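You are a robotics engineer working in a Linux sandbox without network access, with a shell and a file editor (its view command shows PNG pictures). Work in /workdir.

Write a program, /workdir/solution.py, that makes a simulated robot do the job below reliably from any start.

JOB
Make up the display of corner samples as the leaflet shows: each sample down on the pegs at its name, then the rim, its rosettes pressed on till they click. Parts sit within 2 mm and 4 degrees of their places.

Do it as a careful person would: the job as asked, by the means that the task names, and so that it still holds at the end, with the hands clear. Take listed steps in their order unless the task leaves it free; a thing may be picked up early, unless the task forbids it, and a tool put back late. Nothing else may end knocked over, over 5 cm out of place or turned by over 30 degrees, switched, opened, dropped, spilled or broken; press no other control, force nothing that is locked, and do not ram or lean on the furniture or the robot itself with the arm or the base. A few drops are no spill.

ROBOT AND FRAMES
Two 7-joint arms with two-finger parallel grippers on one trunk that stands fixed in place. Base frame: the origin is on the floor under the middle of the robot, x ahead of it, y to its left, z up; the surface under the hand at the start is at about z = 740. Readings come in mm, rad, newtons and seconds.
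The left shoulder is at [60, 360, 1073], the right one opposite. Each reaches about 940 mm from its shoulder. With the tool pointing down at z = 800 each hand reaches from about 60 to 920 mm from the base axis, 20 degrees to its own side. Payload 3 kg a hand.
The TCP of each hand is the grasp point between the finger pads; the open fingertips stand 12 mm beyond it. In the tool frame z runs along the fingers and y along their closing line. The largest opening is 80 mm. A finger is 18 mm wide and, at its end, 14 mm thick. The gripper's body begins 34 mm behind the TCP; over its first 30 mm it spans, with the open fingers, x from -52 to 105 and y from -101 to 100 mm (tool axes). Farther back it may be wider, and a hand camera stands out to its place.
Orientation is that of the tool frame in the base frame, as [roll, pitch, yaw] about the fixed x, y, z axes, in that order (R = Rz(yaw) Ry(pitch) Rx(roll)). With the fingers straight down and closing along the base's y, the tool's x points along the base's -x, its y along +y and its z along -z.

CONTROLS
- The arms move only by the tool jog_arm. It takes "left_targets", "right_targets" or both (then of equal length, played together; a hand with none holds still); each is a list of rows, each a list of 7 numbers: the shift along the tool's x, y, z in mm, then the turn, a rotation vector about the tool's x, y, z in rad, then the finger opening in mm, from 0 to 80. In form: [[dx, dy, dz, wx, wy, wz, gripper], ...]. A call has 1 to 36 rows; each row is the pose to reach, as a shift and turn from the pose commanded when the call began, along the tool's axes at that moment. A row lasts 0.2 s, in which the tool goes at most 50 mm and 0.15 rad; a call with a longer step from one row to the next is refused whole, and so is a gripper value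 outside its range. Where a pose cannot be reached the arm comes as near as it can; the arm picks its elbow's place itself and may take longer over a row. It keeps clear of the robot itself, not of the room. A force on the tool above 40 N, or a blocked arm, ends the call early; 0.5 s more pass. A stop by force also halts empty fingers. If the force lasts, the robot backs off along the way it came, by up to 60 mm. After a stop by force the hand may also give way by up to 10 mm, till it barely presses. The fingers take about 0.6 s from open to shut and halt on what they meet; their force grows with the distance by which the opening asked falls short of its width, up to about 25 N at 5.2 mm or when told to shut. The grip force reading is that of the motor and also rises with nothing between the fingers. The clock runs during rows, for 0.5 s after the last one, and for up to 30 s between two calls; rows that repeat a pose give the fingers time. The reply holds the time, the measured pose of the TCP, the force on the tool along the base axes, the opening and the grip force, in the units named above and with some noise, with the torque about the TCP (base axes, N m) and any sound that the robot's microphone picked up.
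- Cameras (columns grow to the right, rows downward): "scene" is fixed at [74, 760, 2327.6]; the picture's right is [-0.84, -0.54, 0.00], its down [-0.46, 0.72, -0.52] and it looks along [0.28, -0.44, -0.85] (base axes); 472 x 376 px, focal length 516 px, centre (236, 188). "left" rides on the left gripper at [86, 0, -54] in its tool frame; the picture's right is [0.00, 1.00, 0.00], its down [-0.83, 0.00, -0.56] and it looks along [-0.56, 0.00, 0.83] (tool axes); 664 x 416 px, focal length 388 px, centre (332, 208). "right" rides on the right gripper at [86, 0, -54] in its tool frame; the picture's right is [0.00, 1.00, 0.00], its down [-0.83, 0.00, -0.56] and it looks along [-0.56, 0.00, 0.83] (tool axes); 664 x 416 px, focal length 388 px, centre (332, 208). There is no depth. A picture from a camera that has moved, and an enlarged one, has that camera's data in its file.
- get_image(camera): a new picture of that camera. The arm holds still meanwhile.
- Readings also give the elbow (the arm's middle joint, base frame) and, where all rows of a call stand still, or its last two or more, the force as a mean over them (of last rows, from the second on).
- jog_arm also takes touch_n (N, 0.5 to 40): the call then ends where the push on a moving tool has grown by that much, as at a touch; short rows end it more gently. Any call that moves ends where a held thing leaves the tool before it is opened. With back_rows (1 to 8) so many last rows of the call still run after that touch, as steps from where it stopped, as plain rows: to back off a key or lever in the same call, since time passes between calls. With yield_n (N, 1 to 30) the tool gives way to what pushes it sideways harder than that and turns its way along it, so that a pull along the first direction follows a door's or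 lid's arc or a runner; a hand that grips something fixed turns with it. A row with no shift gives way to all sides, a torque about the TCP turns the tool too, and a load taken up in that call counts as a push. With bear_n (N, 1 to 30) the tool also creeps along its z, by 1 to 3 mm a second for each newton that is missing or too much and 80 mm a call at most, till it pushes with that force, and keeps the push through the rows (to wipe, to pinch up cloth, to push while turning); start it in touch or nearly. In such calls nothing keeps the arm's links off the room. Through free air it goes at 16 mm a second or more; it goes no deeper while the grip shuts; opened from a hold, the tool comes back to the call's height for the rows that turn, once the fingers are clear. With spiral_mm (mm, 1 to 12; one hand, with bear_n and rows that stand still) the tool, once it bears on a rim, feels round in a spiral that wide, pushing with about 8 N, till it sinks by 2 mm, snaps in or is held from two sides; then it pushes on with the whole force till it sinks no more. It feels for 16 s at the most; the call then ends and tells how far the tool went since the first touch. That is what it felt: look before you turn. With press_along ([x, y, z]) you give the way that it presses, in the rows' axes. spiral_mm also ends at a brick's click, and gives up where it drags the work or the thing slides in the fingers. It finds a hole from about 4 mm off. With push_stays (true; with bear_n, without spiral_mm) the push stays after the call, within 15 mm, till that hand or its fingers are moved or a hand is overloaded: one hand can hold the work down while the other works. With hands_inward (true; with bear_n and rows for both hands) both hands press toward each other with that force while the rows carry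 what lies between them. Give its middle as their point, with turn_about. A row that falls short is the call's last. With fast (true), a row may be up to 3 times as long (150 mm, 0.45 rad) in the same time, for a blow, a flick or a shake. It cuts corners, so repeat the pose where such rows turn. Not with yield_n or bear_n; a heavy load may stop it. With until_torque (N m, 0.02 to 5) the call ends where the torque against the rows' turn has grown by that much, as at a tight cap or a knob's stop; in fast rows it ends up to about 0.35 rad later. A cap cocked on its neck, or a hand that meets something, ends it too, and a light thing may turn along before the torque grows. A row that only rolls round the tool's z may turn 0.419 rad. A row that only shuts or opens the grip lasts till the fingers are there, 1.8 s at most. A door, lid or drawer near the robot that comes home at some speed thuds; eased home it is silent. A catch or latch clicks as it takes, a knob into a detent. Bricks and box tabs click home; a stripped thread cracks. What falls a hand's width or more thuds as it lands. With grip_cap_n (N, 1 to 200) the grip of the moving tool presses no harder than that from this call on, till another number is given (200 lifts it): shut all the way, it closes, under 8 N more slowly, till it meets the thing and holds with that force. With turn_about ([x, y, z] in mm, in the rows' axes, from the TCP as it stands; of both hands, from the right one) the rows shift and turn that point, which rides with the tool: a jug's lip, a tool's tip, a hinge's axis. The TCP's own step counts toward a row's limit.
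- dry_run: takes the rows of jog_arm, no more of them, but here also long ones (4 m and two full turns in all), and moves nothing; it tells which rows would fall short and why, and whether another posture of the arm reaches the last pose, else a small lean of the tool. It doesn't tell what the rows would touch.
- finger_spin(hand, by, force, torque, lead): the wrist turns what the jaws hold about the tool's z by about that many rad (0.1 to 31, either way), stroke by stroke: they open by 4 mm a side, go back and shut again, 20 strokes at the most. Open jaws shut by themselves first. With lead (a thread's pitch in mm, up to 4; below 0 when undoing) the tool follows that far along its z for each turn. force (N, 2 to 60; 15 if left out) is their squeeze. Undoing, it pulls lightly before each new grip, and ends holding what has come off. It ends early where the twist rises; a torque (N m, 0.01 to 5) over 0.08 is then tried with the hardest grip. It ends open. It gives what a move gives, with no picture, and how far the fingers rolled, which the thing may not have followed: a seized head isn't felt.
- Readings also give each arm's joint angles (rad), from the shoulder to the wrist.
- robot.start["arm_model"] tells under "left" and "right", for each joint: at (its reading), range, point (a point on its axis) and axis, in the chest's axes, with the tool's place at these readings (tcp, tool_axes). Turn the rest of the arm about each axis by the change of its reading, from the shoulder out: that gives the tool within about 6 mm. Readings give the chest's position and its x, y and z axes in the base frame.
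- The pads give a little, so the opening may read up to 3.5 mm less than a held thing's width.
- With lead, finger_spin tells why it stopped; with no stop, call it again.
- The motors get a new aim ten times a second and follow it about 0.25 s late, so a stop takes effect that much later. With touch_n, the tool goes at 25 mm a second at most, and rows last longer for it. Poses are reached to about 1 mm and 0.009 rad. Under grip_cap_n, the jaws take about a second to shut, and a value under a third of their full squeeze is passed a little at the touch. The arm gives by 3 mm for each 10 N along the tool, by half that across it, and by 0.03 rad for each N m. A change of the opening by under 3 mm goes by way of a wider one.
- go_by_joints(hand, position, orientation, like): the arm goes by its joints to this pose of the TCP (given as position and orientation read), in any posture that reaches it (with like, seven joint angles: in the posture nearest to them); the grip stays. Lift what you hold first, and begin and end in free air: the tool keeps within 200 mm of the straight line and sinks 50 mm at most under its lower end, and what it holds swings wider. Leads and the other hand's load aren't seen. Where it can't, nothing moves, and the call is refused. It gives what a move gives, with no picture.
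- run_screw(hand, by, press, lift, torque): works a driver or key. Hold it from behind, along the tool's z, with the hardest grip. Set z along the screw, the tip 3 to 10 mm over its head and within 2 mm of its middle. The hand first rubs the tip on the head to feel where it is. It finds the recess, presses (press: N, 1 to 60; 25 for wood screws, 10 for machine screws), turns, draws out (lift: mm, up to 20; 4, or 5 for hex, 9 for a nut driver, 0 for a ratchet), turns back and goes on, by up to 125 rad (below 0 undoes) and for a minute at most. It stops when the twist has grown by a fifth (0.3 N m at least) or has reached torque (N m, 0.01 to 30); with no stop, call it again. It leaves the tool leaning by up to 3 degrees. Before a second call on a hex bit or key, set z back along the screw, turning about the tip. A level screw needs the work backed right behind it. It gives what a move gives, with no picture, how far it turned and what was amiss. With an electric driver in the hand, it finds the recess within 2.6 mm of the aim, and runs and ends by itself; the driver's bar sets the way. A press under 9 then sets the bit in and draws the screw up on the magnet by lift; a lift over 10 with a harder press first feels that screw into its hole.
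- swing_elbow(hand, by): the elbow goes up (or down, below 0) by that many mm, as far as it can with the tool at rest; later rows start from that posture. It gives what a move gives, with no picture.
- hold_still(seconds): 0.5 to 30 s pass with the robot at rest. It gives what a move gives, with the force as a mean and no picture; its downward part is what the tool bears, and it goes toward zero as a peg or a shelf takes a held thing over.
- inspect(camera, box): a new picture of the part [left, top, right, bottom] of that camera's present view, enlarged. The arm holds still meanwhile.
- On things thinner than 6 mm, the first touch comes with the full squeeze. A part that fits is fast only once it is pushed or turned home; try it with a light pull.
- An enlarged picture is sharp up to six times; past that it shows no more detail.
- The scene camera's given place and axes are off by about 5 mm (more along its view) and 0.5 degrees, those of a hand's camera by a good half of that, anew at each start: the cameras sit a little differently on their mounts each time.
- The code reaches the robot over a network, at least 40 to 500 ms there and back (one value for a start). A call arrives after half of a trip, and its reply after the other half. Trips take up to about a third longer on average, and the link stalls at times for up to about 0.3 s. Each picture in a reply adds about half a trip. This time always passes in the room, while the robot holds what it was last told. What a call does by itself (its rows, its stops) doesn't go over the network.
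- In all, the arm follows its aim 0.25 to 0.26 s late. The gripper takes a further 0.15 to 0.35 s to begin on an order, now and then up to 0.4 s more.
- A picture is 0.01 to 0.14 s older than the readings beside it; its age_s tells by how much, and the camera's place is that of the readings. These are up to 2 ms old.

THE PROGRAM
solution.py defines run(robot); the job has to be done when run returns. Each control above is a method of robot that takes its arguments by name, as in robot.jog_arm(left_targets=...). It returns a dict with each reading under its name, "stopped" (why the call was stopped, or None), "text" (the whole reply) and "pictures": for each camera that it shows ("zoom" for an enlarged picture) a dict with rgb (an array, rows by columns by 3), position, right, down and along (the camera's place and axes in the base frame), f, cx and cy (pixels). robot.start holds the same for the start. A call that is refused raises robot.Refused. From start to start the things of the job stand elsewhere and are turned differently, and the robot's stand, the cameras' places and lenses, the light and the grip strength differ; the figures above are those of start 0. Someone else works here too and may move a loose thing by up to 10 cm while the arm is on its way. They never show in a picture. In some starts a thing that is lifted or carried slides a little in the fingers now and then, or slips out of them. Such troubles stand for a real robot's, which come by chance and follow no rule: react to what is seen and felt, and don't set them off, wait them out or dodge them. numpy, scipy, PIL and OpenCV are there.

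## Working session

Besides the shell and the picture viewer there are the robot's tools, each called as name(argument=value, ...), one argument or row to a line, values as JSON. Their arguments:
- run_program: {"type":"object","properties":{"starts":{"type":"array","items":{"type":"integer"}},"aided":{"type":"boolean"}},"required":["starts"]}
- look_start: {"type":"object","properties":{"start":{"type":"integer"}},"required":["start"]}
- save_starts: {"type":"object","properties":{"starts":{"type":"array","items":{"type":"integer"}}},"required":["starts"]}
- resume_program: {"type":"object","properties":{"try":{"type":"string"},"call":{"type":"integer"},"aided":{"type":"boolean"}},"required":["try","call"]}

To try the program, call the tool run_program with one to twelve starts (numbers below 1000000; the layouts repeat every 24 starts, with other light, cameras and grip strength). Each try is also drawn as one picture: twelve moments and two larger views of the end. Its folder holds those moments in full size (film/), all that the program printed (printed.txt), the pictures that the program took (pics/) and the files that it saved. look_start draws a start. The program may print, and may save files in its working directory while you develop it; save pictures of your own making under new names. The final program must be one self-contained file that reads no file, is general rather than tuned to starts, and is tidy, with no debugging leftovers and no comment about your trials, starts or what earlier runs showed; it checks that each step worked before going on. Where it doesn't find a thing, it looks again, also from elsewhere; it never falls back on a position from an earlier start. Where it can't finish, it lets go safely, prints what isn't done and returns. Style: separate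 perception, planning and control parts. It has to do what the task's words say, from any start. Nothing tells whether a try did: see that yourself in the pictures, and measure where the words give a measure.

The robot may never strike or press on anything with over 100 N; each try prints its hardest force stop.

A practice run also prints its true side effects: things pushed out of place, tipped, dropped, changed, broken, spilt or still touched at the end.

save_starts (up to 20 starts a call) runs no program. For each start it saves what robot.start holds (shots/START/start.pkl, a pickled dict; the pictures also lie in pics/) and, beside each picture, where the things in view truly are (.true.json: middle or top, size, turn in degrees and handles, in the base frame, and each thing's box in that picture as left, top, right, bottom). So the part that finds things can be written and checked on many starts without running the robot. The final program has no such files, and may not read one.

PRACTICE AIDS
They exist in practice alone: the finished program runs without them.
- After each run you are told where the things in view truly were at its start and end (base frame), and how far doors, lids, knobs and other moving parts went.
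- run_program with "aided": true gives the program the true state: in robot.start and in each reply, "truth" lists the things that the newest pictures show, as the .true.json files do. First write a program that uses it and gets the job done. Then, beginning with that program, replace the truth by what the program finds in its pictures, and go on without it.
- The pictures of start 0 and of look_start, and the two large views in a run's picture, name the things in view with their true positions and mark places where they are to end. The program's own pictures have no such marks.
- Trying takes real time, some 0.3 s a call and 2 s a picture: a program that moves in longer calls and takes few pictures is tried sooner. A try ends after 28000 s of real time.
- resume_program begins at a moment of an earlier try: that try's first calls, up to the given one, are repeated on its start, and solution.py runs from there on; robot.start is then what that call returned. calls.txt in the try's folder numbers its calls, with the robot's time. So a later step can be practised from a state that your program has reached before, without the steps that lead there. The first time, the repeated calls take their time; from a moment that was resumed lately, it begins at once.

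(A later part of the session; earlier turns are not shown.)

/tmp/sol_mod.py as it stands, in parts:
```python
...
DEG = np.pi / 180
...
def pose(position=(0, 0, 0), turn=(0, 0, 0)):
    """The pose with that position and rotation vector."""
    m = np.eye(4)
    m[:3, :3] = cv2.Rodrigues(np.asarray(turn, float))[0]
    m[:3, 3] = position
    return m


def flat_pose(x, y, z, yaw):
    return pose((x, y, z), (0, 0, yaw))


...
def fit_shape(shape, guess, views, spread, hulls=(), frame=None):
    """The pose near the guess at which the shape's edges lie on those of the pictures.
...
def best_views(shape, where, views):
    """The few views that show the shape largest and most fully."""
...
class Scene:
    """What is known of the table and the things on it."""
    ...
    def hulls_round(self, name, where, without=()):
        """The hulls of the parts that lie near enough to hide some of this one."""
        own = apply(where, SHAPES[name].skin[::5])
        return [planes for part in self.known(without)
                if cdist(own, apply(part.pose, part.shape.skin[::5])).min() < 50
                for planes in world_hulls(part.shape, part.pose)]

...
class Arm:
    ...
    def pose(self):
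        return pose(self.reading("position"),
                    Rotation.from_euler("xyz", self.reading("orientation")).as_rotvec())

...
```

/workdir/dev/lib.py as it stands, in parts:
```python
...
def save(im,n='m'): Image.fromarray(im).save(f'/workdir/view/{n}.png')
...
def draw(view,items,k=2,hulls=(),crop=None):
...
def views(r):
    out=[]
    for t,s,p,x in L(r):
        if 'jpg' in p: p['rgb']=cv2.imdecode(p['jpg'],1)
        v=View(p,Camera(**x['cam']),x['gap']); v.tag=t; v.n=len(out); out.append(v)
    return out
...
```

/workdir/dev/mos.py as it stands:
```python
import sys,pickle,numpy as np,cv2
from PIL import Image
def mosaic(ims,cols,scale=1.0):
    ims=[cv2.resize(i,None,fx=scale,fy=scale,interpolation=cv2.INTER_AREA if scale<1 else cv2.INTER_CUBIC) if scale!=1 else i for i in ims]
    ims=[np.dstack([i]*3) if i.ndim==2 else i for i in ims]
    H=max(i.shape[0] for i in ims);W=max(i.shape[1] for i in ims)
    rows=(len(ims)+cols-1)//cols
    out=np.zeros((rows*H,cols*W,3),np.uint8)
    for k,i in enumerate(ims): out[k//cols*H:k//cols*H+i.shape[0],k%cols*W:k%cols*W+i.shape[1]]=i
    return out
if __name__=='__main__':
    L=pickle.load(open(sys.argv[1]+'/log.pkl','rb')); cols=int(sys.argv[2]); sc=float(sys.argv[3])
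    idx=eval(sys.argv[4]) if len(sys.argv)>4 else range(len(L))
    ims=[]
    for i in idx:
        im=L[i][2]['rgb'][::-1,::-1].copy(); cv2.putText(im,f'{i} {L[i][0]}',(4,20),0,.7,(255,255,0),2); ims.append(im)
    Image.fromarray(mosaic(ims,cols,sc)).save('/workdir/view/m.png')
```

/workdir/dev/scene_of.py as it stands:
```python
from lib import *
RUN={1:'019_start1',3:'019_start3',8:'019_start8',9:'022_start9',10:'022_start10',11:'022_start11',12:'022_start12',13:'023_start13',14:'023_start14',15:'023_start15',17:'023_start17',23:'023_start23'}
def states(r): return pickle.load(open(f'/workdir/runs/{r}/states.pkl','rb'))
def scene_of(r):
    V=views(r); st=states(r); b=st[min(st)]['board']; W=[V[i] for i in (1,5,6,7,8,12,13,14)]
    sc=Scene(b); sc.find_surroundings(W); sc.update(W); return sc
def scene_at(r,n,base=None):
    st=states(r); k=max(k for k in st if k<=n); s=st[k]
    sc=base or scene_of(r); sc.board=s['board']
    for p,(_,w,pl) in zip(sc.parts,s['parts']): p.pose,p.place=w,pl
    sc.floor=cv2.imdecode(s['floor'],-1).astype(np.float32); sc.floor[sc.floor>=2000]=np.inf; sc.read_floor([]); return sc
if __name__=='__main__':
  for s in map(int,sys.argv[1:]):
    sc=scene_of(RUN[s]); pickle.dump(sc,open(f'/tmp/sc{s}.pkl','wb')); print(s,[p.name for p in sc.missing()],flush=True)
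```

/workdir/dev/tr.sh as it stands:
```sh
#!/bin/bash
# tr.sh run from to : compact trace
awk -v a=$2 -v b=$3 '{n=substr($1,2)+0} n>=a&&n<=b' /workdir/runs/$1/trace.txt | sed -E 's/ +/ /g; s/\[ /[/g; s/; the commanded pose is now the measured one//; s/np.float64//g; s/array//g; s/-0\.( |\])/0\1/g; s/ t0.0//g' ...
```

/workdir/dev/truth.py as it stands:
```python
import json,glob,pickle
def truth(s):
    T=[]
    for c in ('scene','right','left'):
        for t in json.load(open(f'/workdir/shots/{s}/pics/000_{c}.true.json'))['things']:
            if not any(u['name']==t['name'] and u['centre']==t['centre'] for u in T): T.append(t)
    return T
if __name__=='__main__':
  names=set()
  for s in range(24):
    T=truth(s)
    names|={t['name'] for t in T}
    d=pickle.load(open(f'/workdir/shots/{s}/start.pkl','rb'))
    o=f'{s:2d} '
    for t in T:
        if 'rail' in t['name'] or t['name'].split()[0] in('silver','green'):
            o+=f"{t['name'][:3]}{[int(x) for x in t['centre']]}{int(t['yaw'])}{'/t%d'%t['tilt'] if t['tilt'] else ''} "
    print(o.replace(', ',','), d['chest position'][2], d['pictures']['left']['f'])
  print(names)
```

```bash
cd /workdir; cat src/20_fit.py; sed -n '/^LEAST_QUALITY/,$p' src/30_find.py
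```

```text
# ======================================================================================
# Perception: pictures and the fit of a shape's edges to them
# ======================================================================================

# Log colour to (brightness, red against green, blue against green).
OPPONENT = np.array([[1 / 3, 1 / 3, 1 / 3], [1, -1, 0], [0, -1, 1]], np.float32)


def warmth(values):
    return values[..., 1] - values[..., 2]


def stated_camera(picture):
    """The camera's pose as the picture gives it: x right, y down, z along the view."""
    u, _, v = np.linalg.svd(np.stack([picture[k] for k in ("right", "down", "along")], 1))
    m = np.eye(4)
    m[:3, :3], m[:3, 3] = u @ v, picture["position"]
    return m


@dataclass
class Camera:
    """What is known of one hand's camera."""
    mount: np.ndarray                                                # stated pose on the tool
    shift: np.ndarray = field(default_factory=lambda: np.zeros(3))   # error of its stated place
    error: np.ndarray = field(default_factory=lambda: np.eye(4))     # true pose in the stated one
    white: np.ndarray = field(default_factory=lambda: np.full(3, 120.0))   # how it shows the felt


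class View:
    """One picture from a hand's camera."""

    def __init__(self, picture, camera, gap):
        self.rgb = np.asarray(picture["rgb"], np.float32)
        self.camera, self.gap = camera, gap
        self.stated = stated_camera(picture)
        self.f = picture["f"]
        self.centre = np.array([picture["cx"], picture["cy"]], float)
        self.size = np.array(self.rgb.shape[1::-1], float)
        self.blurred = {}
        self.update()

    def update(self):
        """Takes over the camera's present calibration."""
        stated = pose(-self.camera.shift) @ self.stated
        self.pose = stated @ self.camera.error
        self.tool = stated @ inverse(self.camera.mount)
        self.eye = self.pose[:3, 3]
        self.fingers = [moved_planes(self.tool, hull_planes(box_corners(b, 1)))
                        for b in finger_boxes(self.gap)]

    def project(self, points):
        local = (points - self.eye) @ self.pose[:3, :3]
        return self.centre + self.f * local[..., :2] / np.maximum(local[..., 2:], 1.0)

    def in_frame(self, pixels, margin=2):
        return ((pixels > margin) & (pixels < self.size - margin)).all(-1)

    def rays(self, pixels):
        local = np.concatenate([(pixels - self.centre) / self.f, np.ones_like(pixels[..., :1])], -1)
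        return local @ self.pose[:3, :3].T

    def on_level(self, pixels, z):
        rays = self.rays(np.asarray(pixels, float))
        return self.eye + rays * ((z - self.eye[2]) / np.minimum(rays[..., 2:], -1e-3))

    def hidden(self, points, hulls=()):
        """Which points lie behind the fingers or these hulls."""
        hidden = np.zeros(len(points), bool)
        for planes in [*self.fingers, *hulls]:
            near = points @ planes[:, :3].T + planes[:, 3] + 0.15
            far = planes[:, :3] @ self.eye + planes[:, 3] + 0.15
            with np.errstate(divide="ignore", invalid="ignore"):
                cut = near / (near - far)
            enter = np.where(near > 0, np.where(far > 0, np.inf, cut), 0).max(1)
            leave = np.where((near <= 0) & (far > 0), cut, 1).min(1)
            hidden |= enter < leave
        return hidden

    def sees(self, points, hulls=()):
        seen = self.in_frame(self.project(points))
        seen[seen] = ~self.hidden(points[seen], hulls)
        return seen

    def features(self, blur):
        """Brightness and two colour differences on a log scale, zero on the board's felt."""
        key = (round(blur, 1), tuple(self.camera.white))
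        if key not in self.blurred:
            rgb = cv2.GaussianBlur(self.rgb, (0, 0), key[0]) * (120 / self.camera.white).astype("f")
            self.blurred[key] = np.log((rgb + 12) / 132) @ OPPONENT.T
        return self.blurred[key]

    def read(self, pixels, blur=0.7):
        """The features at these pixels."""
        grid = (pixels.reshape(len(pixels), -1, 2) - 0.5).astype(np.float32)
        values = cv2.remap(self.features(blur), grid, None, cv2.INTER_LINEAR,
                           borderMode=cv2.BORDER_REPLICATE)
        return values.reshape(*pixels.shape[:-1], 3)


def world_hulls(shape, where):
    return [moved_planes(where, planes) for planes in shape.hulls]


class EdgeScan:
    """A shape's visible edges in one view, and the picture's edges found across each of them."""

    STEPS = 20

    def __init__(self, view, shape, where, hulls, reach):
        """reach: how far to search to either side, in mm at the shape."""
        points = apply(where, shape.points)
        normals = shape.normals @ where[:3, :3].T
        facing = np.einsum("nij,nj->ni", normals, unit(view.eye - points))
        outline = facing.prod(1) < 0
        keep = outline | (shape.sharp & (facing > 0).all(1))
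        lifted = points + 0.1 * normals.sum(1)
        keep[keep] = view.sees(lifted[keep], [*hulls, *world_hulls(shape, where)])
        self.view, self.count = view, keep.sum()
        self.local, self.points, self.outline = shape.points[keep], points[keep], outline[keep]
        if not self.count:
            return
        self.pixels = view.project(self.points)
        along = view.project(self.points + 0.5 * shape.tangents[keep] @ where[:3, :3].T) - self.pixels
        self.scale = view.f / ((self.points - view.eye) @ view.pose[:3, 2])
        foreshortening = np.minimum(2 * np.linalg.norm(along, axis=1) / self.scale, 1)
        self.weight = shape.weights[keep] * foreshortening * np.where(self.outline, 1, 0.5)
        along = unit(along)
        self.across = along[:, ::-1] * [-1, 1]
        self.step = max(0.5, reach * np.median(self.scale) / self.STEPS)
        self.offsets = np.arange(-self.STEPS, self.STEPS + 1) * self.step
        spread = np.clip(0.3 * shape.lengths[keep] * foreshortening * self.scale, 0.3, 5)
        self.find_peaks(along * spread[:, None])

    def find_peaks(self, aside):
        span = np.arange(-self.STEPS - 3, self.STEPS + 4) * self.step
        line = self.pixels[:, None] + self.across[:, None] * span[None, :, None]
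        blur = max(0.7, round(self.step * 1.6) / 2)
        values = sum(self.view.read(line + k * aside[:, None], blur) for k in (-1, 0, 1)) / 3
        change = np.linalg.norm((values[:, 4:] - values[:, :-4]) * [1, 1.3, 1.3], axis=2)
        before, middle, after = change[:, :-2], change[:, 1:-1], change[:, 2:]
        peak = (middle > before) & (middle >= after) & self.view.in_frame(line[:, 3:-3], 1)
        bend = np.minimum(before - 2 * middle + after, -1e-6)
        self.places = self.offsets + self.step * np.clip(0.5 * (before - after) / bend, -0.5, 0.5)
        self.strength = peak * middle ** 2 / (middle ** 2 + 0.07 ** 2)
        self.contrast = middle

    def shift_rate(self):
        """Pixels across each edge for each mm that its point moves along the base's axes."""
        axes = self.view.pose[:3, :3]
        slope = ((self.pixels - self.view.centre) / self.view.f * self.across).sum(1)
        return self.scale[:, None] * (self.across @ axes[:, :2].T - slope[:, None] * axes[:, 2])

    def jacobian(self, frame):
        """The same for a shift and a turn in that frame."""
        rate = self.shift_rate() @ frame[:3, :3]
        return np.c_[rate, np.cross(apply(inverse(frame), self.points), rate)]

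    def match(self, shifts, width):
        """For each edge, moved by shifts, the best peak near it: its place and its worth."""
        worth = self.strength * np.exp(-0.5 * ((self.places - shifts[:, None]) / width) ** 2)
        best = (worth * self.contrast ** 0.3).argmax(1)
        rows = np.arange(self.count)
        return self.places[rows, best], worth[rows, best]

    def worth_table(self, width):
        kernel = np.exp(-0.5 * ((self.offsets[:, None] - self.offsets) / width) ** 2).astype("f")
        return (self.strength[:, :, None].astype("f") * kernel).max(1)


@dataclass
class Fit:
    pose: np.ndarray
    quality: float = 0.0      # share of the visible edges that the pictures confirm
    seen: float = 0.0         # length of the visible edges


def scan_views(shape, where, views, hulls, reach):
    scans = [EdgeScan(view, shape, where, hulls, reach) for view in views]
    return [scan for scan in scans if scan.count >= 4]


def search_step(scans, frame, spread, rng):
    """The best of many trial moves, drawn ever closer round the best so far."""
    tables = [(s.jacobian(frame) / s.step, s.worth_table(1.6 * s.step), s.weight) for s in scans]
    best, width = np.zeros((1, 6)), spread
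    for count in (1500, 500, 300):
        trials = best[rng.integers(len(best), size=count)] + rng.uniform(-1, 1, (count, 6)) * width
        trials = np.vstack([best, trials])
        score = 0
        for rate, table, weight in tables:
            index = np.rint(trials @ rate.T + EdgeScan.STEPS).astype(int)
            inside = (index >= 0) & (index < table.shape[1])
            score = score + (table[np.arange(len(table)), index * inside] * inside) @ weight
        score = score * (1 - 0.01 * ((trials / spread) ** 2).sum(1))
        best, width = trials[np.argsort(-score)[:8]], width / 3
    return best[0]


def solve_step(scans, frame, drift, prior, width):
    """Reweighted least squares on the nearest peaks. width: their tolerance in mm."""
    rates = [s.jacobian(frame) for s in scans]
    move = np.zeros(6)
    for _ in range(6):
        normal, right = np.diag(prior ** -2.0), -drift * prior ** -2.0
        for scan, rate in zip(scans, rates):
            tolerance = max(0.8, width * np.median(scan.scale))
            places, worth = scan.match(rate @ move, tolerance)
            weight = worth * scan.weight / 10 / (0.3 ** 2 + (0.15 * scan.scale) ** 2)
            normal += rate.T @ (rate * weight[:, None])
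            right += rate.T @ (places * weight)
        move = np.linalg.solve(normal, right)
    return move


def edge_quality(scans):
    """The share of the edges that the pictures confirm, and their length."""
    total = sum(s.weight.sum() for s in scans)
    confirmed = sum(s.match(np.zeros(s.count), max(0.8, 0.4 * np.median(s.scale)))[1] @ s.weight
                    for s in scans)
    return confirmed / max(total, 1e-6), total


def fit_shape(shape, guess, views, spread, hulls=(), frame=None):
    """The pose near the guess at which the shape's edges lie on those of the pictures.

    spread: how far off the guess may be, as three shifts and three turns in frame
    (by default the base's axes at the shape's middle).
    """
    spread = np.maximum(np.asarray(spread, float), 1e-4)
    if frame is None:
        frame = pose(apply(guess, shape.middle))
    lever = np.abs(apply(inverse(frame) @ guess, shape.points)).max(0)
    sweep = spread[3:] * np.hypot(lever[[1, 0, 0]], lever[[2, 2, 1]])
    reach = max(spread[:3].max(), sweep.max())
    rng = np.random.default_rng(0)
    drift, where = np.zeros(6), guess
    stages = [(1.0, None)] * int(reach > 1) + [(2.5 / reach, None)] * int(reach > 6)
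    for share, width in stages + [(0, 0.7), (0, 0.4), (0, 0.3)]:
        scans = scan_views(shape, where, views, hulls, max(2.0, 1.5 * reach * share))
        if not scans:
            return Fit(guess)
        if width is None:
            drift = drift + search_step(scans, frame, spread * share, rng)
        else:
            drift = drift + solve_step(scans, frame, drift, spread / 2, width)
        where = frame @ pose(drift[:3], drift[3:]) @ inverse(frame) @ guess
    return Fit(where, *edge_quality(scan_views(shape, where, views, hulls, 2.0)))


def skin_colour(shape, where, views, hulls=()):
    """The median features of a shape's top, or None if it is out of sight."""
    points = apply(where, shape.skin + 0.3 * UP)
    values = [view.read(view.project(points[seen])[:, None])[:, 0] for view in views
              for seen in [view.sees(points, hulls)] if seen.sum() > 5]
    return np.median(np.vstack(values), axis=0) if values else None


LEAST_QUALITY, MOST_MISS, MOST_COST = 0.42, 5.0, -3.0     # for a sighting to count


def soften(values, half):
    return values ** 2 / (values ** 2 + half ** 2)


def spot_map(channel, inner, outer):
    """By how much the disc round each cell exceeds nearly all of a ring round it."""
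    disc = cv2.GaussianBlur(channel, (0, 0), inner / CELL)
    smooth = cv2.GaussianBlur(channel, (0, 0), 0.6)
    ring = [np.roll(smooth, np.rint(p[:2]).astype(int), (0, 1)) for p in circle(0, 0, 0, outer / CELL, 12)]
    return np.maximum(disc - np.sort(ring, axis=0)[-2], 0)


def edge_maps(values):
    """How plainly each cell lies on or beside an edge along x, and one along y."""
    slopes = [cv2.Sobel(values, -1, 1 - axis, axis, ksize=1) for axis in (0, 1)]
    maps = []
    for axis in (0, 1):
        across, along = (np.sqrt(cv2.transform(cv2.blur(slope, (1, 5) if axis == 0 else (5, 1)) ** 2,
                                               np.ones((1, 3))))
                         for slope in (slopes[axis], slopes[1 - axis]))
        strength = soften(np.maximum(across - 2 * along, 0), 0.1)
        maps.append(cv2.dilate(strength, np.ones((1, 3) if axis == 0 else (3, 1))))
    return maps


def outline_score(sums, strokes, quarter, pad):
    """The mean over the strokes, turned by so many quarter turns, for the origin at each cell."""
    rows, columns = np.array(sums[0][0].shape) - 2 * pad
    turn = np.linalg.matrix_power([[0, -1], [1, 0]], quarter)
    score = 0
    for kind, start, end, offset, weight in strokes:
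        ends = np.array([(start, offset), (end, offset)])[:, ::-1 if kind == ALONG_Y else 1] @ turn.T
        low, high = np.sort(np.rint(ends / CELL).astype(int), axis=0) + pad
        axis = (quarter + (kind == ALONG_Y)) % 2
        table = sums[axis if kind < HOLE else kind][axis]
        low[axis] -= 1
        total = [table[i:i + rows, j:j + columns] for i, j in (low, high)]
        score = score + (total[1] - total[0]) * (weight / (high[axis] - low[axis]))
    return score / sum(stroke[4] for stroke in strokes)


def peaks(score, least, apart):
    tops = (score > least) & (score >= cv2.dilate(score, np.ones((apart, apart))))
    return np.argwhere(tops)


def outline_hints(view, kinds, z):
    """Places on the level z where the view shows such outlines: (score, kind, pose)."""
    if not kinds:
        return []
    grid = grid_under(view, z, CELL)
    values, valid = top_view(view, grid, z)
    holes = cv2.dilate(soften(spot_map(-values[..., 0], 1.2, 7), 0.15), np.ones((5, 5)))
    marks = np.array([holes, np.clip(4 * warmth(values) - 1, 0, 1), valid], np.float32)
    size, pad = int(np.hypot(*grid.shape)), int(RAIL_LENGTH["long"] / 2 / CELL) + 3
    hints = []
    for angle in np.arange(0, 90, 2 if set(kinds) & set(RAIL_LENGTH) else 5) * DEG:
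        turn = pose(turn=angle * UP)[:2, :2]
        origin = np.array(grid.shape) / 2 - turn @ [size / 2, size / 2]
        warp = np.c_[turn[::-1, ::-1], origin[::-1]]
        turned, holes, wood, known = (
            cv2.warpAffine(image, warp, (size, size), flags=cv2.WARP_INVERSE_MAP | cv2.INTER_LINEAR)
            for image in (values, *marks))
        known = cv2.erode(known, np.ones((5, 5))) > 0.99
        maps = [np.where(known, m, np.float32(UNSEEN)) for m in (*edge_maps(turned), holes, wood)]
        sums = [[np.pad(m, pad, constant_values=UNSEEN).cumsum(axis) for axis in (0, 1)] for m in maps]
        for kind in kinds:
            for quarter in range(4 if kind == "sample" else 2):
                score = outline_score(sums, OUTLINES[kind], quarter, pad).astype(np.float32)
                for cell in peaks(score, 0.6, 7):
                    x, y = grid.low + (turn @ cell + origin) * CELL
                    hints.append((score[tuple(cell)], kind,
                                  flat_pose(x, y, z, angle + quarter * np.pi / 2)))
    return hints


def rosette_hints(view, z):
    """Places on the level z where the view shows a small patch as yellow as brass."""
    grid = grid_under(view, z, CELL)
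    values, valid = top_view(view, grid, z)
    yellow = np.where(valid, -values[..., 2], np.median(-values[..., 2][valid]))
    score = soften(spot_map(yellow, 5, 17), 0.12) * valid
    return [(score[tuple(cell)], "rosette", flat_pose(*grid.low + cell * CELL, z, 0))
            for cell in peaks(score, 0.35, 7)]


def covered_share(shape, where, other_shape, other_where):
    """How much of one shape lies within the other's outline, seen from above."""
    local = apply(inverse(other_where) @ where, shape.skin)[:, None, :2]
    inside = np.abs(local - other_shape.boxes[:, :2]) < other_shape.boxes[:, 3:5]
    return inside.all(2).any(1).mean()


def best_views(shape, where, views):
    """The few views that show the shape largest and most fully."""
    points = apply(where, shape.skin)
    middle = points.mean(0)
    shares = [view.sees(points).mean() for view in views]
    worth = [share * view.f * (view.eye - middle)[2] / np.sum((view.eye - middle) ** 2)
             for view, share in zip(views, shares)]
    return [views[k] for k in np.argsort(worth)[::-1][:4] if shares[k] > 0.3]


def tumbled_fit(flat, views, hulls):
    """The best fit of a rosette that leans, lies on its side or lies upside down about that pose."""
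    shape, fits = SHAPES["rosette"], []
    middle = apply(flat, shape.middle)
    ray = (middle - views[0].eye) / (middle - views[0].eye)[2]
    for tilt, count, play in ((35, 6, 0.35), (90, 8, 0.3), (180, 1, 0)):
        for way in circle(0, 0, 0, tilt * DEG, count):
            start = pose(turn=way) @ pose(-shape.middle)
            rise = flat[2, 3] - middle[2] - apply(start, shape.points)[:, 2].min()
            start = pose(middle + rise * ray) @ start
            fits.append(fit_shape(shape, start, views, [5, 5, 2, play, play, 0], hulls, start @ pose(shape.middle)))
    return max(fits, key=lambda fit: fit.quality)


def leaning_fit(name, flat, views, hulls, turn):
    """The best fit of a sample or a rail that is propped on something about that pose."""
    shape = SHAPES[name]
    lever = np.abs(shape.points - shape.middle).max(0)
    spread = [4, 4, 5, min(6 / lever[1], 0.25), min(8 / lever[0], 0.25), turn]
    starts = [flat]
    if name in RAIL_LENGTH:
        starts += [raised(flat, 4) @ pose(shape.middle, (angle, 0, 0)) @ pose(-shape.middle)
                   for angle in (-0.45, 0.45)]
    return max((fit_shape(shape, start, views, spread, hulls, start @ pose(shape.middle)) for start in starts),
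               key=lambda fit: fit.quality)


def resting_fit(name, guesses, views, hulls, slack, lies_evenly):
    """The fit of a part that lies flat as in one of the guesses or, failing that, leans.

    lies_evenly tells of a flat pose whether there is nothing about for the part to lean on.
    """
    shape = SHAPES[name]
    turn = 0 if name == "rosette" else min(slack / np.abs(shape.points - shape.middle)[:, 0].max(), 0.15)
    fits = [fit_shape(shape, guess, views, [slack, slack, 0, 0, 0, turn], hulls) for guess in guesses]
    flat = max(fits, key=lambda fit: fit.quality + 0.08 * lies_evenly(fit.pose))
    level = [guess for guess in guesses if tilt_of(guess) < 0.01]
    if name == "rosette":
        if flat.quality > 0.65 and tilt_of(flat.pose) < 0.01:
            return flat
        leaning = max((tumbled_fit(guess, views, hulls) for guess in level), key=lambda fit: fit.quality)
        plausible = tilt_of(leaning.pose) > 15 * DEG
    else:
        if flat.quality > (LEAST_QUALITY if lies_evenly(flat.pose) else 0.8):
            return flat
        leaning = leaning_fit(name, flat.pose, views, hulls, turn / 2)
        underside = apply(leaning.pose, shape.skin * [1, 1, 0])[:, 2]
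        off_level = np.ptp(underside) > 3 or underside.min() > flat.pose[2, 3] + 4
        plausible = off_level and underside.max() > min(guess[2, 3] for guess in level) + 4.5
    leaning.quality -= (TUMBLE_DOUBT if name == "rosette" else LEAN_DOUBT) * (tilt_of(flat.pose) < 0.01)
    return leaning if plausible and leaning.quality > flat.quality else flat


def colour_miss(name, colour):
    """How unlike the part's own colour this one is; glare and shade count for little."""
    own = np.array(COLOURS[name])
    vivid = np.clip(colour[1:] @ own[1:] / (own[1:] @ own[1:] + 0.01), 0.7, 1.3)
    return np.linalg.norm([(colour[0] - own[0]) / 0.3, (vivid - 1) / 0.4,
                           *(colour[1:] - vivid * own[1:]) / 0.1])
```

```bash
cd /workdir/dev; cat > /tmp/w.py <<'E'
from lib import *
from scene_of import *
r='033_start24'; V=views(r); st=states(r)[56]
sc=Scene(st['board'])
for p,(_,w,pl) in zip(sc.parts,st['parts']): p.pose,p.place=w,pl
wal=[p for p in sc.parts if p.name=='walnut'][0]
true=flat_pose(717.1,217.0,750.5,136.9*DEG)
ims=[]
for vs in ([V[i] for i in (1,5,6,7,8,12,13,14)],[V[33],V[34]],[V[32]],[V[15]],[V[17]]):
    vs=best_views(wal.shape,wal.pose,vs)
    if not vs: print('none'); continue
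    h=sc.hulls_round('walnut',wal.pose,[wal])
    a=fit_shape(wal.shape,wal.pose,vs,[3,3,0,0,0,.03],h); b=fit_shape(wal.shape,true,vs,[3,3,0,0,0,.03],h)
    c=fit_shape(wal.shape,wal.pose,vs,[15,15,0,0,0,.03],h)
    print([v.n for v in vs],a.quality,b.quality,b.pose[:3,3],c.quality,c.pose[:3,3])
    ims.append(draw(vs[0],[(wal.shape,a.pose)],2,h))
save(np.vstack([cv2.resize(i,(1328,832)) for i in ims[:2]]))
E
PYTHONPATH=. python3 /tmp/w.py
```

```text
Traceback (most recent call last):
  File "/tmp/w.py", line 1, in <module>
    from lib import *
  File "/workdir/dev/lib.py", line 4, in <module>
    from sol_mod import *
  File "/tmp/sol_mod.py", line 10, in <module>
    import cv2
ModuleNotFoundError: No module named 'cv2'
```

View /workdir/view/m.png

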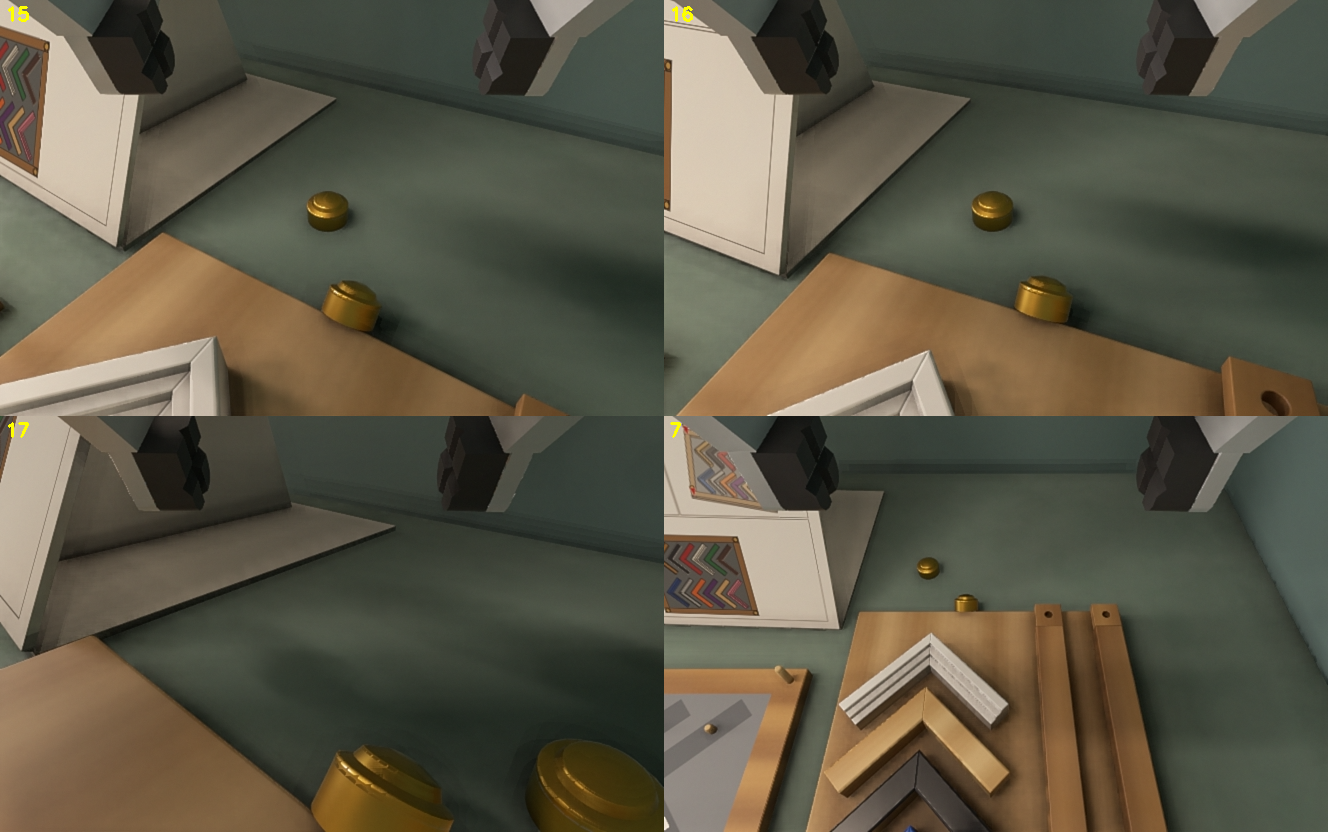

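```bash
cd /workdir/dev; echo $PYTHONPATH; cat > py <<'E'
#!/bin/bash
cd /workdir/dev; OMP_NUM_THREADS=1 PYTHONPATH=/workdir/dev:$PYTHONPATH python3 "$@"
E
chmod +x py; ./py /tmp/w.py
```

```text
[13, 8] 0.5738598186154265 0.697308768175594 [717.04 217.17 750.5 ] 0.5724298282591906 [708.   206.83 750.45]
[34, 33] 0.5737494716344329 0.796463952438596 [716.71 216.84 750.5 ] 0.61283036284352 [714.73 219.04 750.45]
[32] 0.6201647327185257 0.7567200405920659 [716.6  217.17 750.5 ] 0.620840986364822 [710.01 209.93 750.45]
none
none
```

View /workdir/view/m.png

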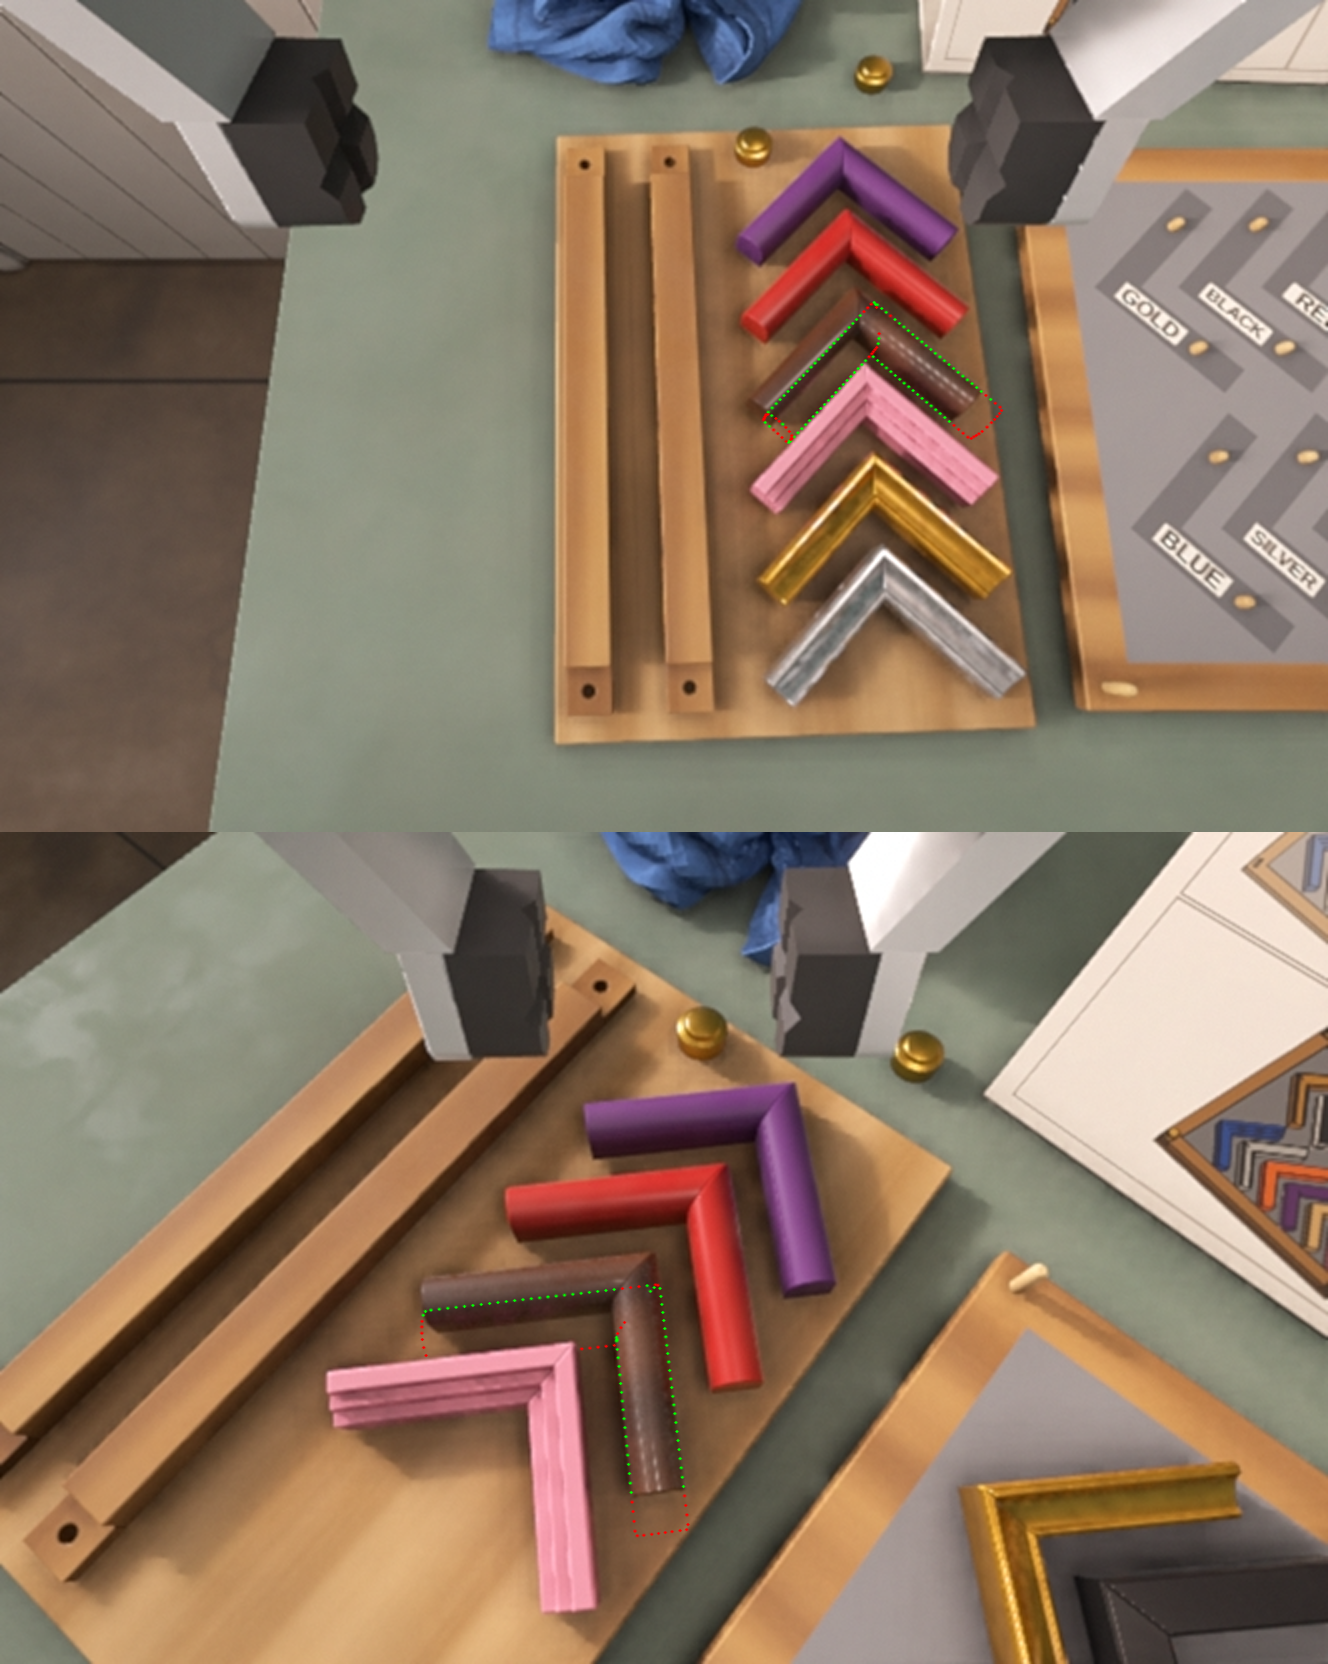

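```bash
cd /workdir; for r in 35 41 27; do echo == $r; grep -h -E "lowered|RECOVER" runs/033_start$r/trace.txt | sed -E 's/ +/ /g; s/F \[[^]]*\]//' | awk '/RECOVER/ || ($3>2.5 && $3!=""){print}' | cut -c1-120; done
```

```text
== 35
[220] RECOVER the hand met something beside the green sample
[272] lowered 4.9  xy [-0.3 -0.1] al (3, 0.42)
[296] lowered 6.0  xy [-0.6 0.2] al (3, 0.47)
[305] lowered 7.4  xy [0.9 0.5] al (5, 1.11)
[312] lowered 6.0  xy [-0.3 0.5] al (3, 0.71)
[320] lowered 7.7  xy [ 0.9 -0.2] al (4, 0.55)
[321] RECOVER the silver sample does not go onto its place
[343] lowered 6.5  xy [0.6 0.2] al (4, 0.43)
[366] lowered 5.4  xy [0.4 0.6] al (4, 0.34)
[372] lowered 6.2  xy [0.3 0.1] al (2, 0.45)
[377] lowered 5.7  xy [-0. 0.7] al (1, 0.43)
[416] lowered 5.9  xy [-0.6 0.4] al (3, 0.59)
[423] lowered 7.0  xy [-0.3 -0.1] al (3, 0.36)
[451] lowered 6.6  xy [-0.6 -0.3] al (4, 0.69)
[458] lowered 5.9  xy [-0.7 -0. ] al (3, 0.75)
[465] lowered 5.2  xy [-0.4 1. ] al (2, 0.71)
[504] lowered 19.5  xy [-0.9 0.2] al (5, 0.71)
[509] lowered 19.7  xy [0.3 0.2] al (2, 0.59)
[515] lowered 21.1  xy [ 0.3 -0.7] al (3, 0.8)
[521] lowered 21.1  xy [ 0.5 -1.1] al (2, 0.5)
[522] RECOVER a short rail does not go onto its place
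[547] lowered 20.6  xy [ 0.3 -0.9] al (5, 0.93)
[553] lowered 19.3  xy [-0.4 0.5] al (3, 0.35)
[605] lowered 19.1  xy [-0.1 0.8] al (4, 0.75)
[639] lowered 5.2  xy [-0. 0.5] al (5, 0.54)
[677] lowered 9.1  xy [0.3 0.7] al (3, 0.66)
[845] RECOVER the end
== 41
[460] lowered 11.9  xy [ 0.6 -0.1] al (5, 1.12)
[497] lowered 8.2  xy [-0. 0.] al (2, 0.71)
[583] lowered 6.0  xy [0.1 0.4] al (3, 0.33)
[592] lowered 8.2  xy [ 0.3 -0.3] al (2, 0.36)
[597] RECOVER a rosette has turned in the fingers
[639] RECOVER the hand met something beside a rosette
[701] RECOVER the end
== 27
[76] RECOVER the gold sample slipped out of the fingers
[234] lowered 6.8  xy [-0.7 0.3] al (2, 0.32)
[257] lowered 4.8  xy [0.6 0.3] al (4, 0.67)
[311] lowered 6.2  xy [ 0.8 -0.4] al (4, 0.6)
[316] lowered 5.4  xy [0.8 0.1] al (1, 0.41)
[395] lowered 19.4  xy [ 0.3 -0.8] al (2, 0.67)
[418] RECOVER a short rail is not where it was
[456] lowered 11.0  xy [ 0.4 -0. ] al (2, 0.49)
[490] lowered 13.6  xy [1.1 0.7] al (5, 1.92)
[499] lowered 9.0  xy [ 0.5 -0.2] al (5, 1.16)
[533] lowered 12.3  xy [0.7 0.7] al (3, 0.76)
[567] lowered 4.9  xy [ 0. -0.5] al (2, 0.33)
[696] RECOVER the end
```

```bash
cd /workdir; dev/tr.sh 033_start35 205 530 170 | grep -v -E "refit|took" | sed -E 's/spot.*->/->/' 
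```

```text
[209] inhand True d [-0.4 -0.1 0.5] r [0.03, 0.09, 0.12] [0.78, 0.67] pic 39
[209] board [0. 0.] -0.2 0.83
[211] lowered 0.0 F [0.4 0.3 1.5] xy [0.6 0.8] al (1, 0.33)
[214] sits white True (('[0.5 0.3 0. ] r[0. 0. 0.2]', 0.73), 0.73, [40])
[217] MOVE green right [452.4 -199.5 740.6] y89.5 -> 0 [720.7 -98.8 755.1] y-134.9 t 397.3
[220] RECOVER the hand met something beside the green sample
[225] find_missing (([424.7, -171.3, 749.6]),) [] -> [] pic 44
[227] MOVE green right [452.8 -198.9 740.6] y89.4 -> 0 [720.7 -98.8 755.1] y-134.9 t 416.2
[235] inhand True d [-0.3 -0.2 1. ] r [-0.02, 0.1, 0.09] [0.86, 0.85] pic 45
[235] board [0 0] -0.0 0.77
[238] lowered 0.6 F [-0.5 -0.4 1.2] xy [-0.2 0.4] al (2, 0.29)
[241] sits green True (('[0. 0.2 0. ] r[0 0. -0.1]', 0.8), 0.8, [46])
[244] MOVE walnut right [386.3 -306.5 740.6] y-44.8 -> 0 [720.7 -144.3 755.1] y-134.9 t 445.8
[251] inhand True d [-0.1 -0.1 0.2] r [0.01, -0.12, -0.6] [0.9, 0.84] pic 48
[251] board [0 0] 0.1 0.82
[255] lowered -0.4 F [0. 0.2 1.9] xy [-0.5 0.2] al (3, 0.34)
[258] sits walnut True (('[-0.3 0.1 0 ] r[0. 0. 0.3]', 0.79), 0.79, [49])
[262] MOVE blue left [375.4 -35.9 740.6] y135.1 -> 0 [589.6 82.8 755.1] y-134.9 t 477.9
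[268] inhand True d [-0.2 0 0.3] r [-0.01, 0.51, 0.32] [0.85, 0.63] pic 51
[268] board [0 0.] -0.0 0.8
[272] lowered 4.9 F [1.1 0.8 0. ] xy [-0.3 -0.1] al (3, 0.42)
[275] inhand True d [0. 0. 0.] r [-0.01, 0.05, 0.01] [0.85, 0.81] pic 52
[275] board [-0.1 0. ] -0.1 0.75
[279] lowered 0.6 F [0.7 0.7 0.7] xy [-0.2 0.6] al (3, 0.45)
[282] sits blue True (('[-0.4 0.1 0. ] r[0. 0. 0.3]', 0.77), 0.77, [53])
[286] MOVE silver left [465.3 128. 740.6] y135.3 -> 0 [589.5 37.4 755.1] y-134.9 t 512.2
[292] inhand True d [-1.6 -0.2 1.6] r [-0.05, 0.82, 0.09] [0.69, 0.35] pic 55
[292] board [0.3 -0.2] -1.0 0.62
[296] lowered 6.0 F [-0.8 -0.6 -0.4] xy [-0.6 0.2] al (3, 0.47)
[299] inhand True d [-0.1 0. 0.1] r [-0.04, 0.37, -0.01] [0.7, 0.32] pic 56
[299] board [0. 0] 0.0 0.65
[305] lowered 7.4 F [-2.6 2.2 1. ] xy [0.9 0.5] al (5, 1.11)
[308] inhand True d [0 0 0.1] r [-0.04, 0.41, -0.07] [0.7, 0.52] pic 57
[308] board [0. 0] 0.0 0.67
[312] lowered 6.0 F [-1.8 2.5 0.4] xy [-0.3 0.5] al (3, 0.71)
[315] inhand True d [0. 0 0] r [-0.03, 0.06, -0.02] [0.7, 0.53] pic 58
[315] board [0 0] 0.0 0.65
[320] lowered 7.7 F [-0.5 -0.2 0.1] xy [0.9 -0.2] al (4, 0.55)
[321] RECOVER the silver sample does not go onto its place
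[324] inhand True d [0.1 0 0.1] r [0.01, 0.58, 0.03] [0.75, 0.75] pic 59
[332] MOVE silver left [451.9 140.5 740.6] y-179.2 -> 0 [589.8 37.1 755.1] y-135.0 t 579.3
[338] inhand True d [-1.2 -0.1 1.2] r [0.04, 0.93, -0.24] [0.7, 0.6] pic 61
[338] board [-0.1 0. ] 0.0 0.78
[343] lowered 6.5 F [-1.5 0.2 0.5] xy [0.6 0.2] al (4, 0.43)
[346] inhand True d [0 0 0.] r [0.03, 0.39, 0.27] [0.71, 0.49] pic 62
[346] board [0 0.] 0.1 0.77
[349] lowered 1.7 F [-1.4 1.2 -0.2] xy [0 0.4] al (2, 0.52)
[352] sits silver True (('[-0.6 -0.4 0. ] r[0. 0. 0.1]', 0.61), 0.61, [63])
[355] MOVE orange left [464.7 -36.1 740.6] y134.6 -> 0 [589.8 -8.3 755.1] y-135.0 t 613.6
[361] inhand True d [-0.4 -0.5 0.6] r [-0.02, 0.59, -0.19] [0.88, 0.88] pic 65
[361] board [-0.1 0. ] 0.1 0.71
[366] lowered 5.4 F [-0.3 -0.4 -0.7] xy [0.4 0.6] al (4, 0.34)
[369] inhand True d [0 -0.1 0. ] r [-0.0, 0.34, 0.13] [0.87, 0.87] pic 66
[369] board [-0.1 0 ] 0.3 0.67
[372] lowered 6.2 F [0. 0.4 0.4] xy [0.3 0.1] al (2, 0.45)
[375] inhand True d [0. 0 0] r [0.02, 0.29, 0.07] [0.88, 0.88] pic 67
[375] board [0 0.] -0.0 0.74
[377] lowered 5.7 F [-0.8 0.4 -0.7] xy [0 0.7] al (1, 0.43)
[380] inhand True d [0. 0. 0] r [0.01, 0.03, 0.01] [0.88, 0.88] pic 68
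[380] board [0 0.] 0.0 0.71
[383] lowered 0.4 F [0.2 -0.2 1.1] xy [-0.5 1. ] al (2, 0.45)
[386] sits orange True (('[-0.7 0.8 0. ] r[0. 0. 0.3]', 0.78), 0.78, [69])
[389] MOVE plum left [810.9 201.4 751.6] y131.7 -> 0 [589.6 -53.7 755.1] y-135.0 t 661.8
[395] inhand True d [-0.7 -0.1 0.5] r [-0.01, -0.01, -0.16] [0.94, 0.94] pic 71
[395] board [0. 0] 0.2 0.62
[399] lowered 0.7 F [-2.5 -0.5 -0.7] xy [0.5 0.6] al (3, 0.72)
[402] sits plum True (('[0.5 0.7 0 ] r[0 0 0.1]', 0.86), 0.86, [72])
[406] MOVE pine right [423. -398.6 740.6] y-179.9 -> 0 [589.6 -99.1 755.1] y-135.0 t 691.2
[412] inhand True d [-1.1 0 1.7] r [-0.02, 0.0, 0.02] [0.83, 0.83] pic 74
[412] board [0. 0] 0.0 0.75
[416] lowered 5.9 F [-0.6 0. 0.2] xy [-0.6 0.4] al (3, 0.59)
[419] inhand True d [-0.1 0 0.4] r [-0.03, -0.18, -0.01] [0.83, 0.83] pic 75
[419] board [0. 0.] 0.0 0.75
[423] lowered 7.0 F [0.1 2. 0.6] xy [-0.3 -0.1] al (3, 0.36)
[427] inhand True d [0 0 0.1] r [-0.03, -0.08, -0.0] [0.83, 0.83] pic 76
[427] board [0.1 0 ] 0.2 0.76
[433] lowered 1.6 F [-0.6 0.3 -0.5] xy [-0.2 0.7] al (5, 0.6)
[436] sits pine True (('[0.3 -0.2 0. ] r[0 0 -0.1]', 0.7), 0.7, [77])
[440] MOVE pink left [452.4 234.8 740.6] y89.7 -> 0 [589.7 -144.6 755.1] y-134.9 t 743.1
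[446] inhand True d [-1.5 -0.2 0.8] r [-0.0, 0.44, 0.16] [0.82, 0.83] pic 79
[446] board [0.1 -0.2] 0.1 0.67
[451] lowered 6.6 F [0.3 -0.3 0. ] xy [-0.6 -0.3] al (4, 0.69)
[454] inhand True d [0 0 0.1] r [0.03, 0.67, -0.02] [0.82, 0.82] pic 80
[454] board [0.1 0. ] 0.2 0.67
[458] lowered 5.9 F [0.1 0.1 0.7] xy [-0.7 0 ] al (3, 0.75)
[462] inhand True d [0 0. 0.] r [0.02, 0.06, -0.07] [0.82, 0.82] pic 81
[462] board [0. 0.] 0.0 0.67
[465] lowered 5.2 F [-0.5 1. 0. ] xy [-0.4 1. ] al (2, 0.71)
[468] inhand True d [0. 0. 0] r [0.02, 0.16, -0.03] [0.81, 0.81] pic 82
[468] board [0 0.] 0.1 0.67
[472] lowered 0.5 F [2.4 -0.2 2.7] xy [-1. 0.4] al (3, 0.74)
[475] sits pink True (('[-0.5 -0.1 0. ] r[0. 0 0.]', 0.64), 0.64, [83])
[475] REVIEW
[485] board [0. 0.] 0.0 0.63
[485] sits gold True (('[0 -0.3 0 ] r[0 0 0.2]', 0.66), 0.66, [86, 87, 85, 84])
[485] sits black True (('[0.7 0.3 0. ] r[0 0 0.3]', 0.71), 0.71, [86, 85, 87, 84])
[485] sits red True (('[0.3 0.1 0. ] r[0 0 0.4]', 0.7), 0.7, [85, 86])
[485] sits white True (('[0.6 0.2 0. ] r[0. 0. 0.5]', 0.54), 0.54, [85, 86, 87])
[485] sits green True (('[0.5 0.4 0. ] r[0 0 0]', 0.68), 0.68, [85, 86, 84, 87])
[485] sits walnut True (('[0.1 0. 0 ] r[0. 0. 0.1]', 0.68), 0.68, [85, 84, 86, 87])
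[485] sits blue True (('[0. 0. 0] r[0 0 0.4]', 0.72), 0.72, [87, 86, 84])
[485] sits silver True (('[-0.1 -0.1 0 ] r[0 0. -0.1]', 0.59), 0.59, [87, 84, 86, 85])
[485] sits orange True (('[-0.2 0.6 0. ] r[0 0. -0.1]', 0.59), 0.59, [87, 84, 86, 85])
[485] sits plum True (('[0.6 0.5 0 ] r[0 0 0]', 0.79), 0.79, [84, 87, 86, 85])
[485] sits pine True (('[0.1 -0.2 0. ] r[0 0 0]', 0.64), 0.64, [84, 87, 85])
[485] sits pink True (('[-0.2 -0.1 0 ] r[0. 0 0]', 0.66), 0.66, [84, 85, 87])
[492] MOVE short left [668.9 352.4 751.6] y177.0 -> 0 [655. 104.8 755.1] y0.1 t 826.3
[498] inhand True d [0. 0 0.7] r [0.0, 0.04, 0.2] [0.97, 0.97] pic 91
[498] board [0.3 -0.4] 1.3 0.63
[504] lowered 19.5 F [2.1 1.4 0.9] xy [-0.9 0.2] al (5, 0.71)
[506] inhand True d [0 0. 0.1] r [-0.0, 0.05, 0.03] [0.97, 0.97] pic 92
[506] board [0.2 -0.1] 0.6 0.6
[509] lowered 19.7 F [-1.1 0.2 0.5] xy [0.3 0.2] al (2, 0.59)
[511] inhand True d [0. 0 0.] r [0.0, -0.27, -0.0] [0.97, 0.88] pic 93
[511] board [0. 0.] 0.0 0.64
[515] lowered 21.1 F [-0.9 0.4 -0.1] xy [0.3 -0.7] al (3, 0.8)
[518] inhand True d [0 0. 0.1] r [0.0, -0.0, -0.01] [0.97, 0.97] pic 94
[518] board [0. 0] 0.0 0.63
[521] lowered 21.1 F [0.4 0.3 0.2] xy [0.5 -1.1] al (2, 0.5)
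[522] RECOVER a short rail does not go onto its place
[524] inhand True d [0 -0.3 -0.4] r [0.0, 0.24, -0.12] [0.96, 0.96] pic 95
```

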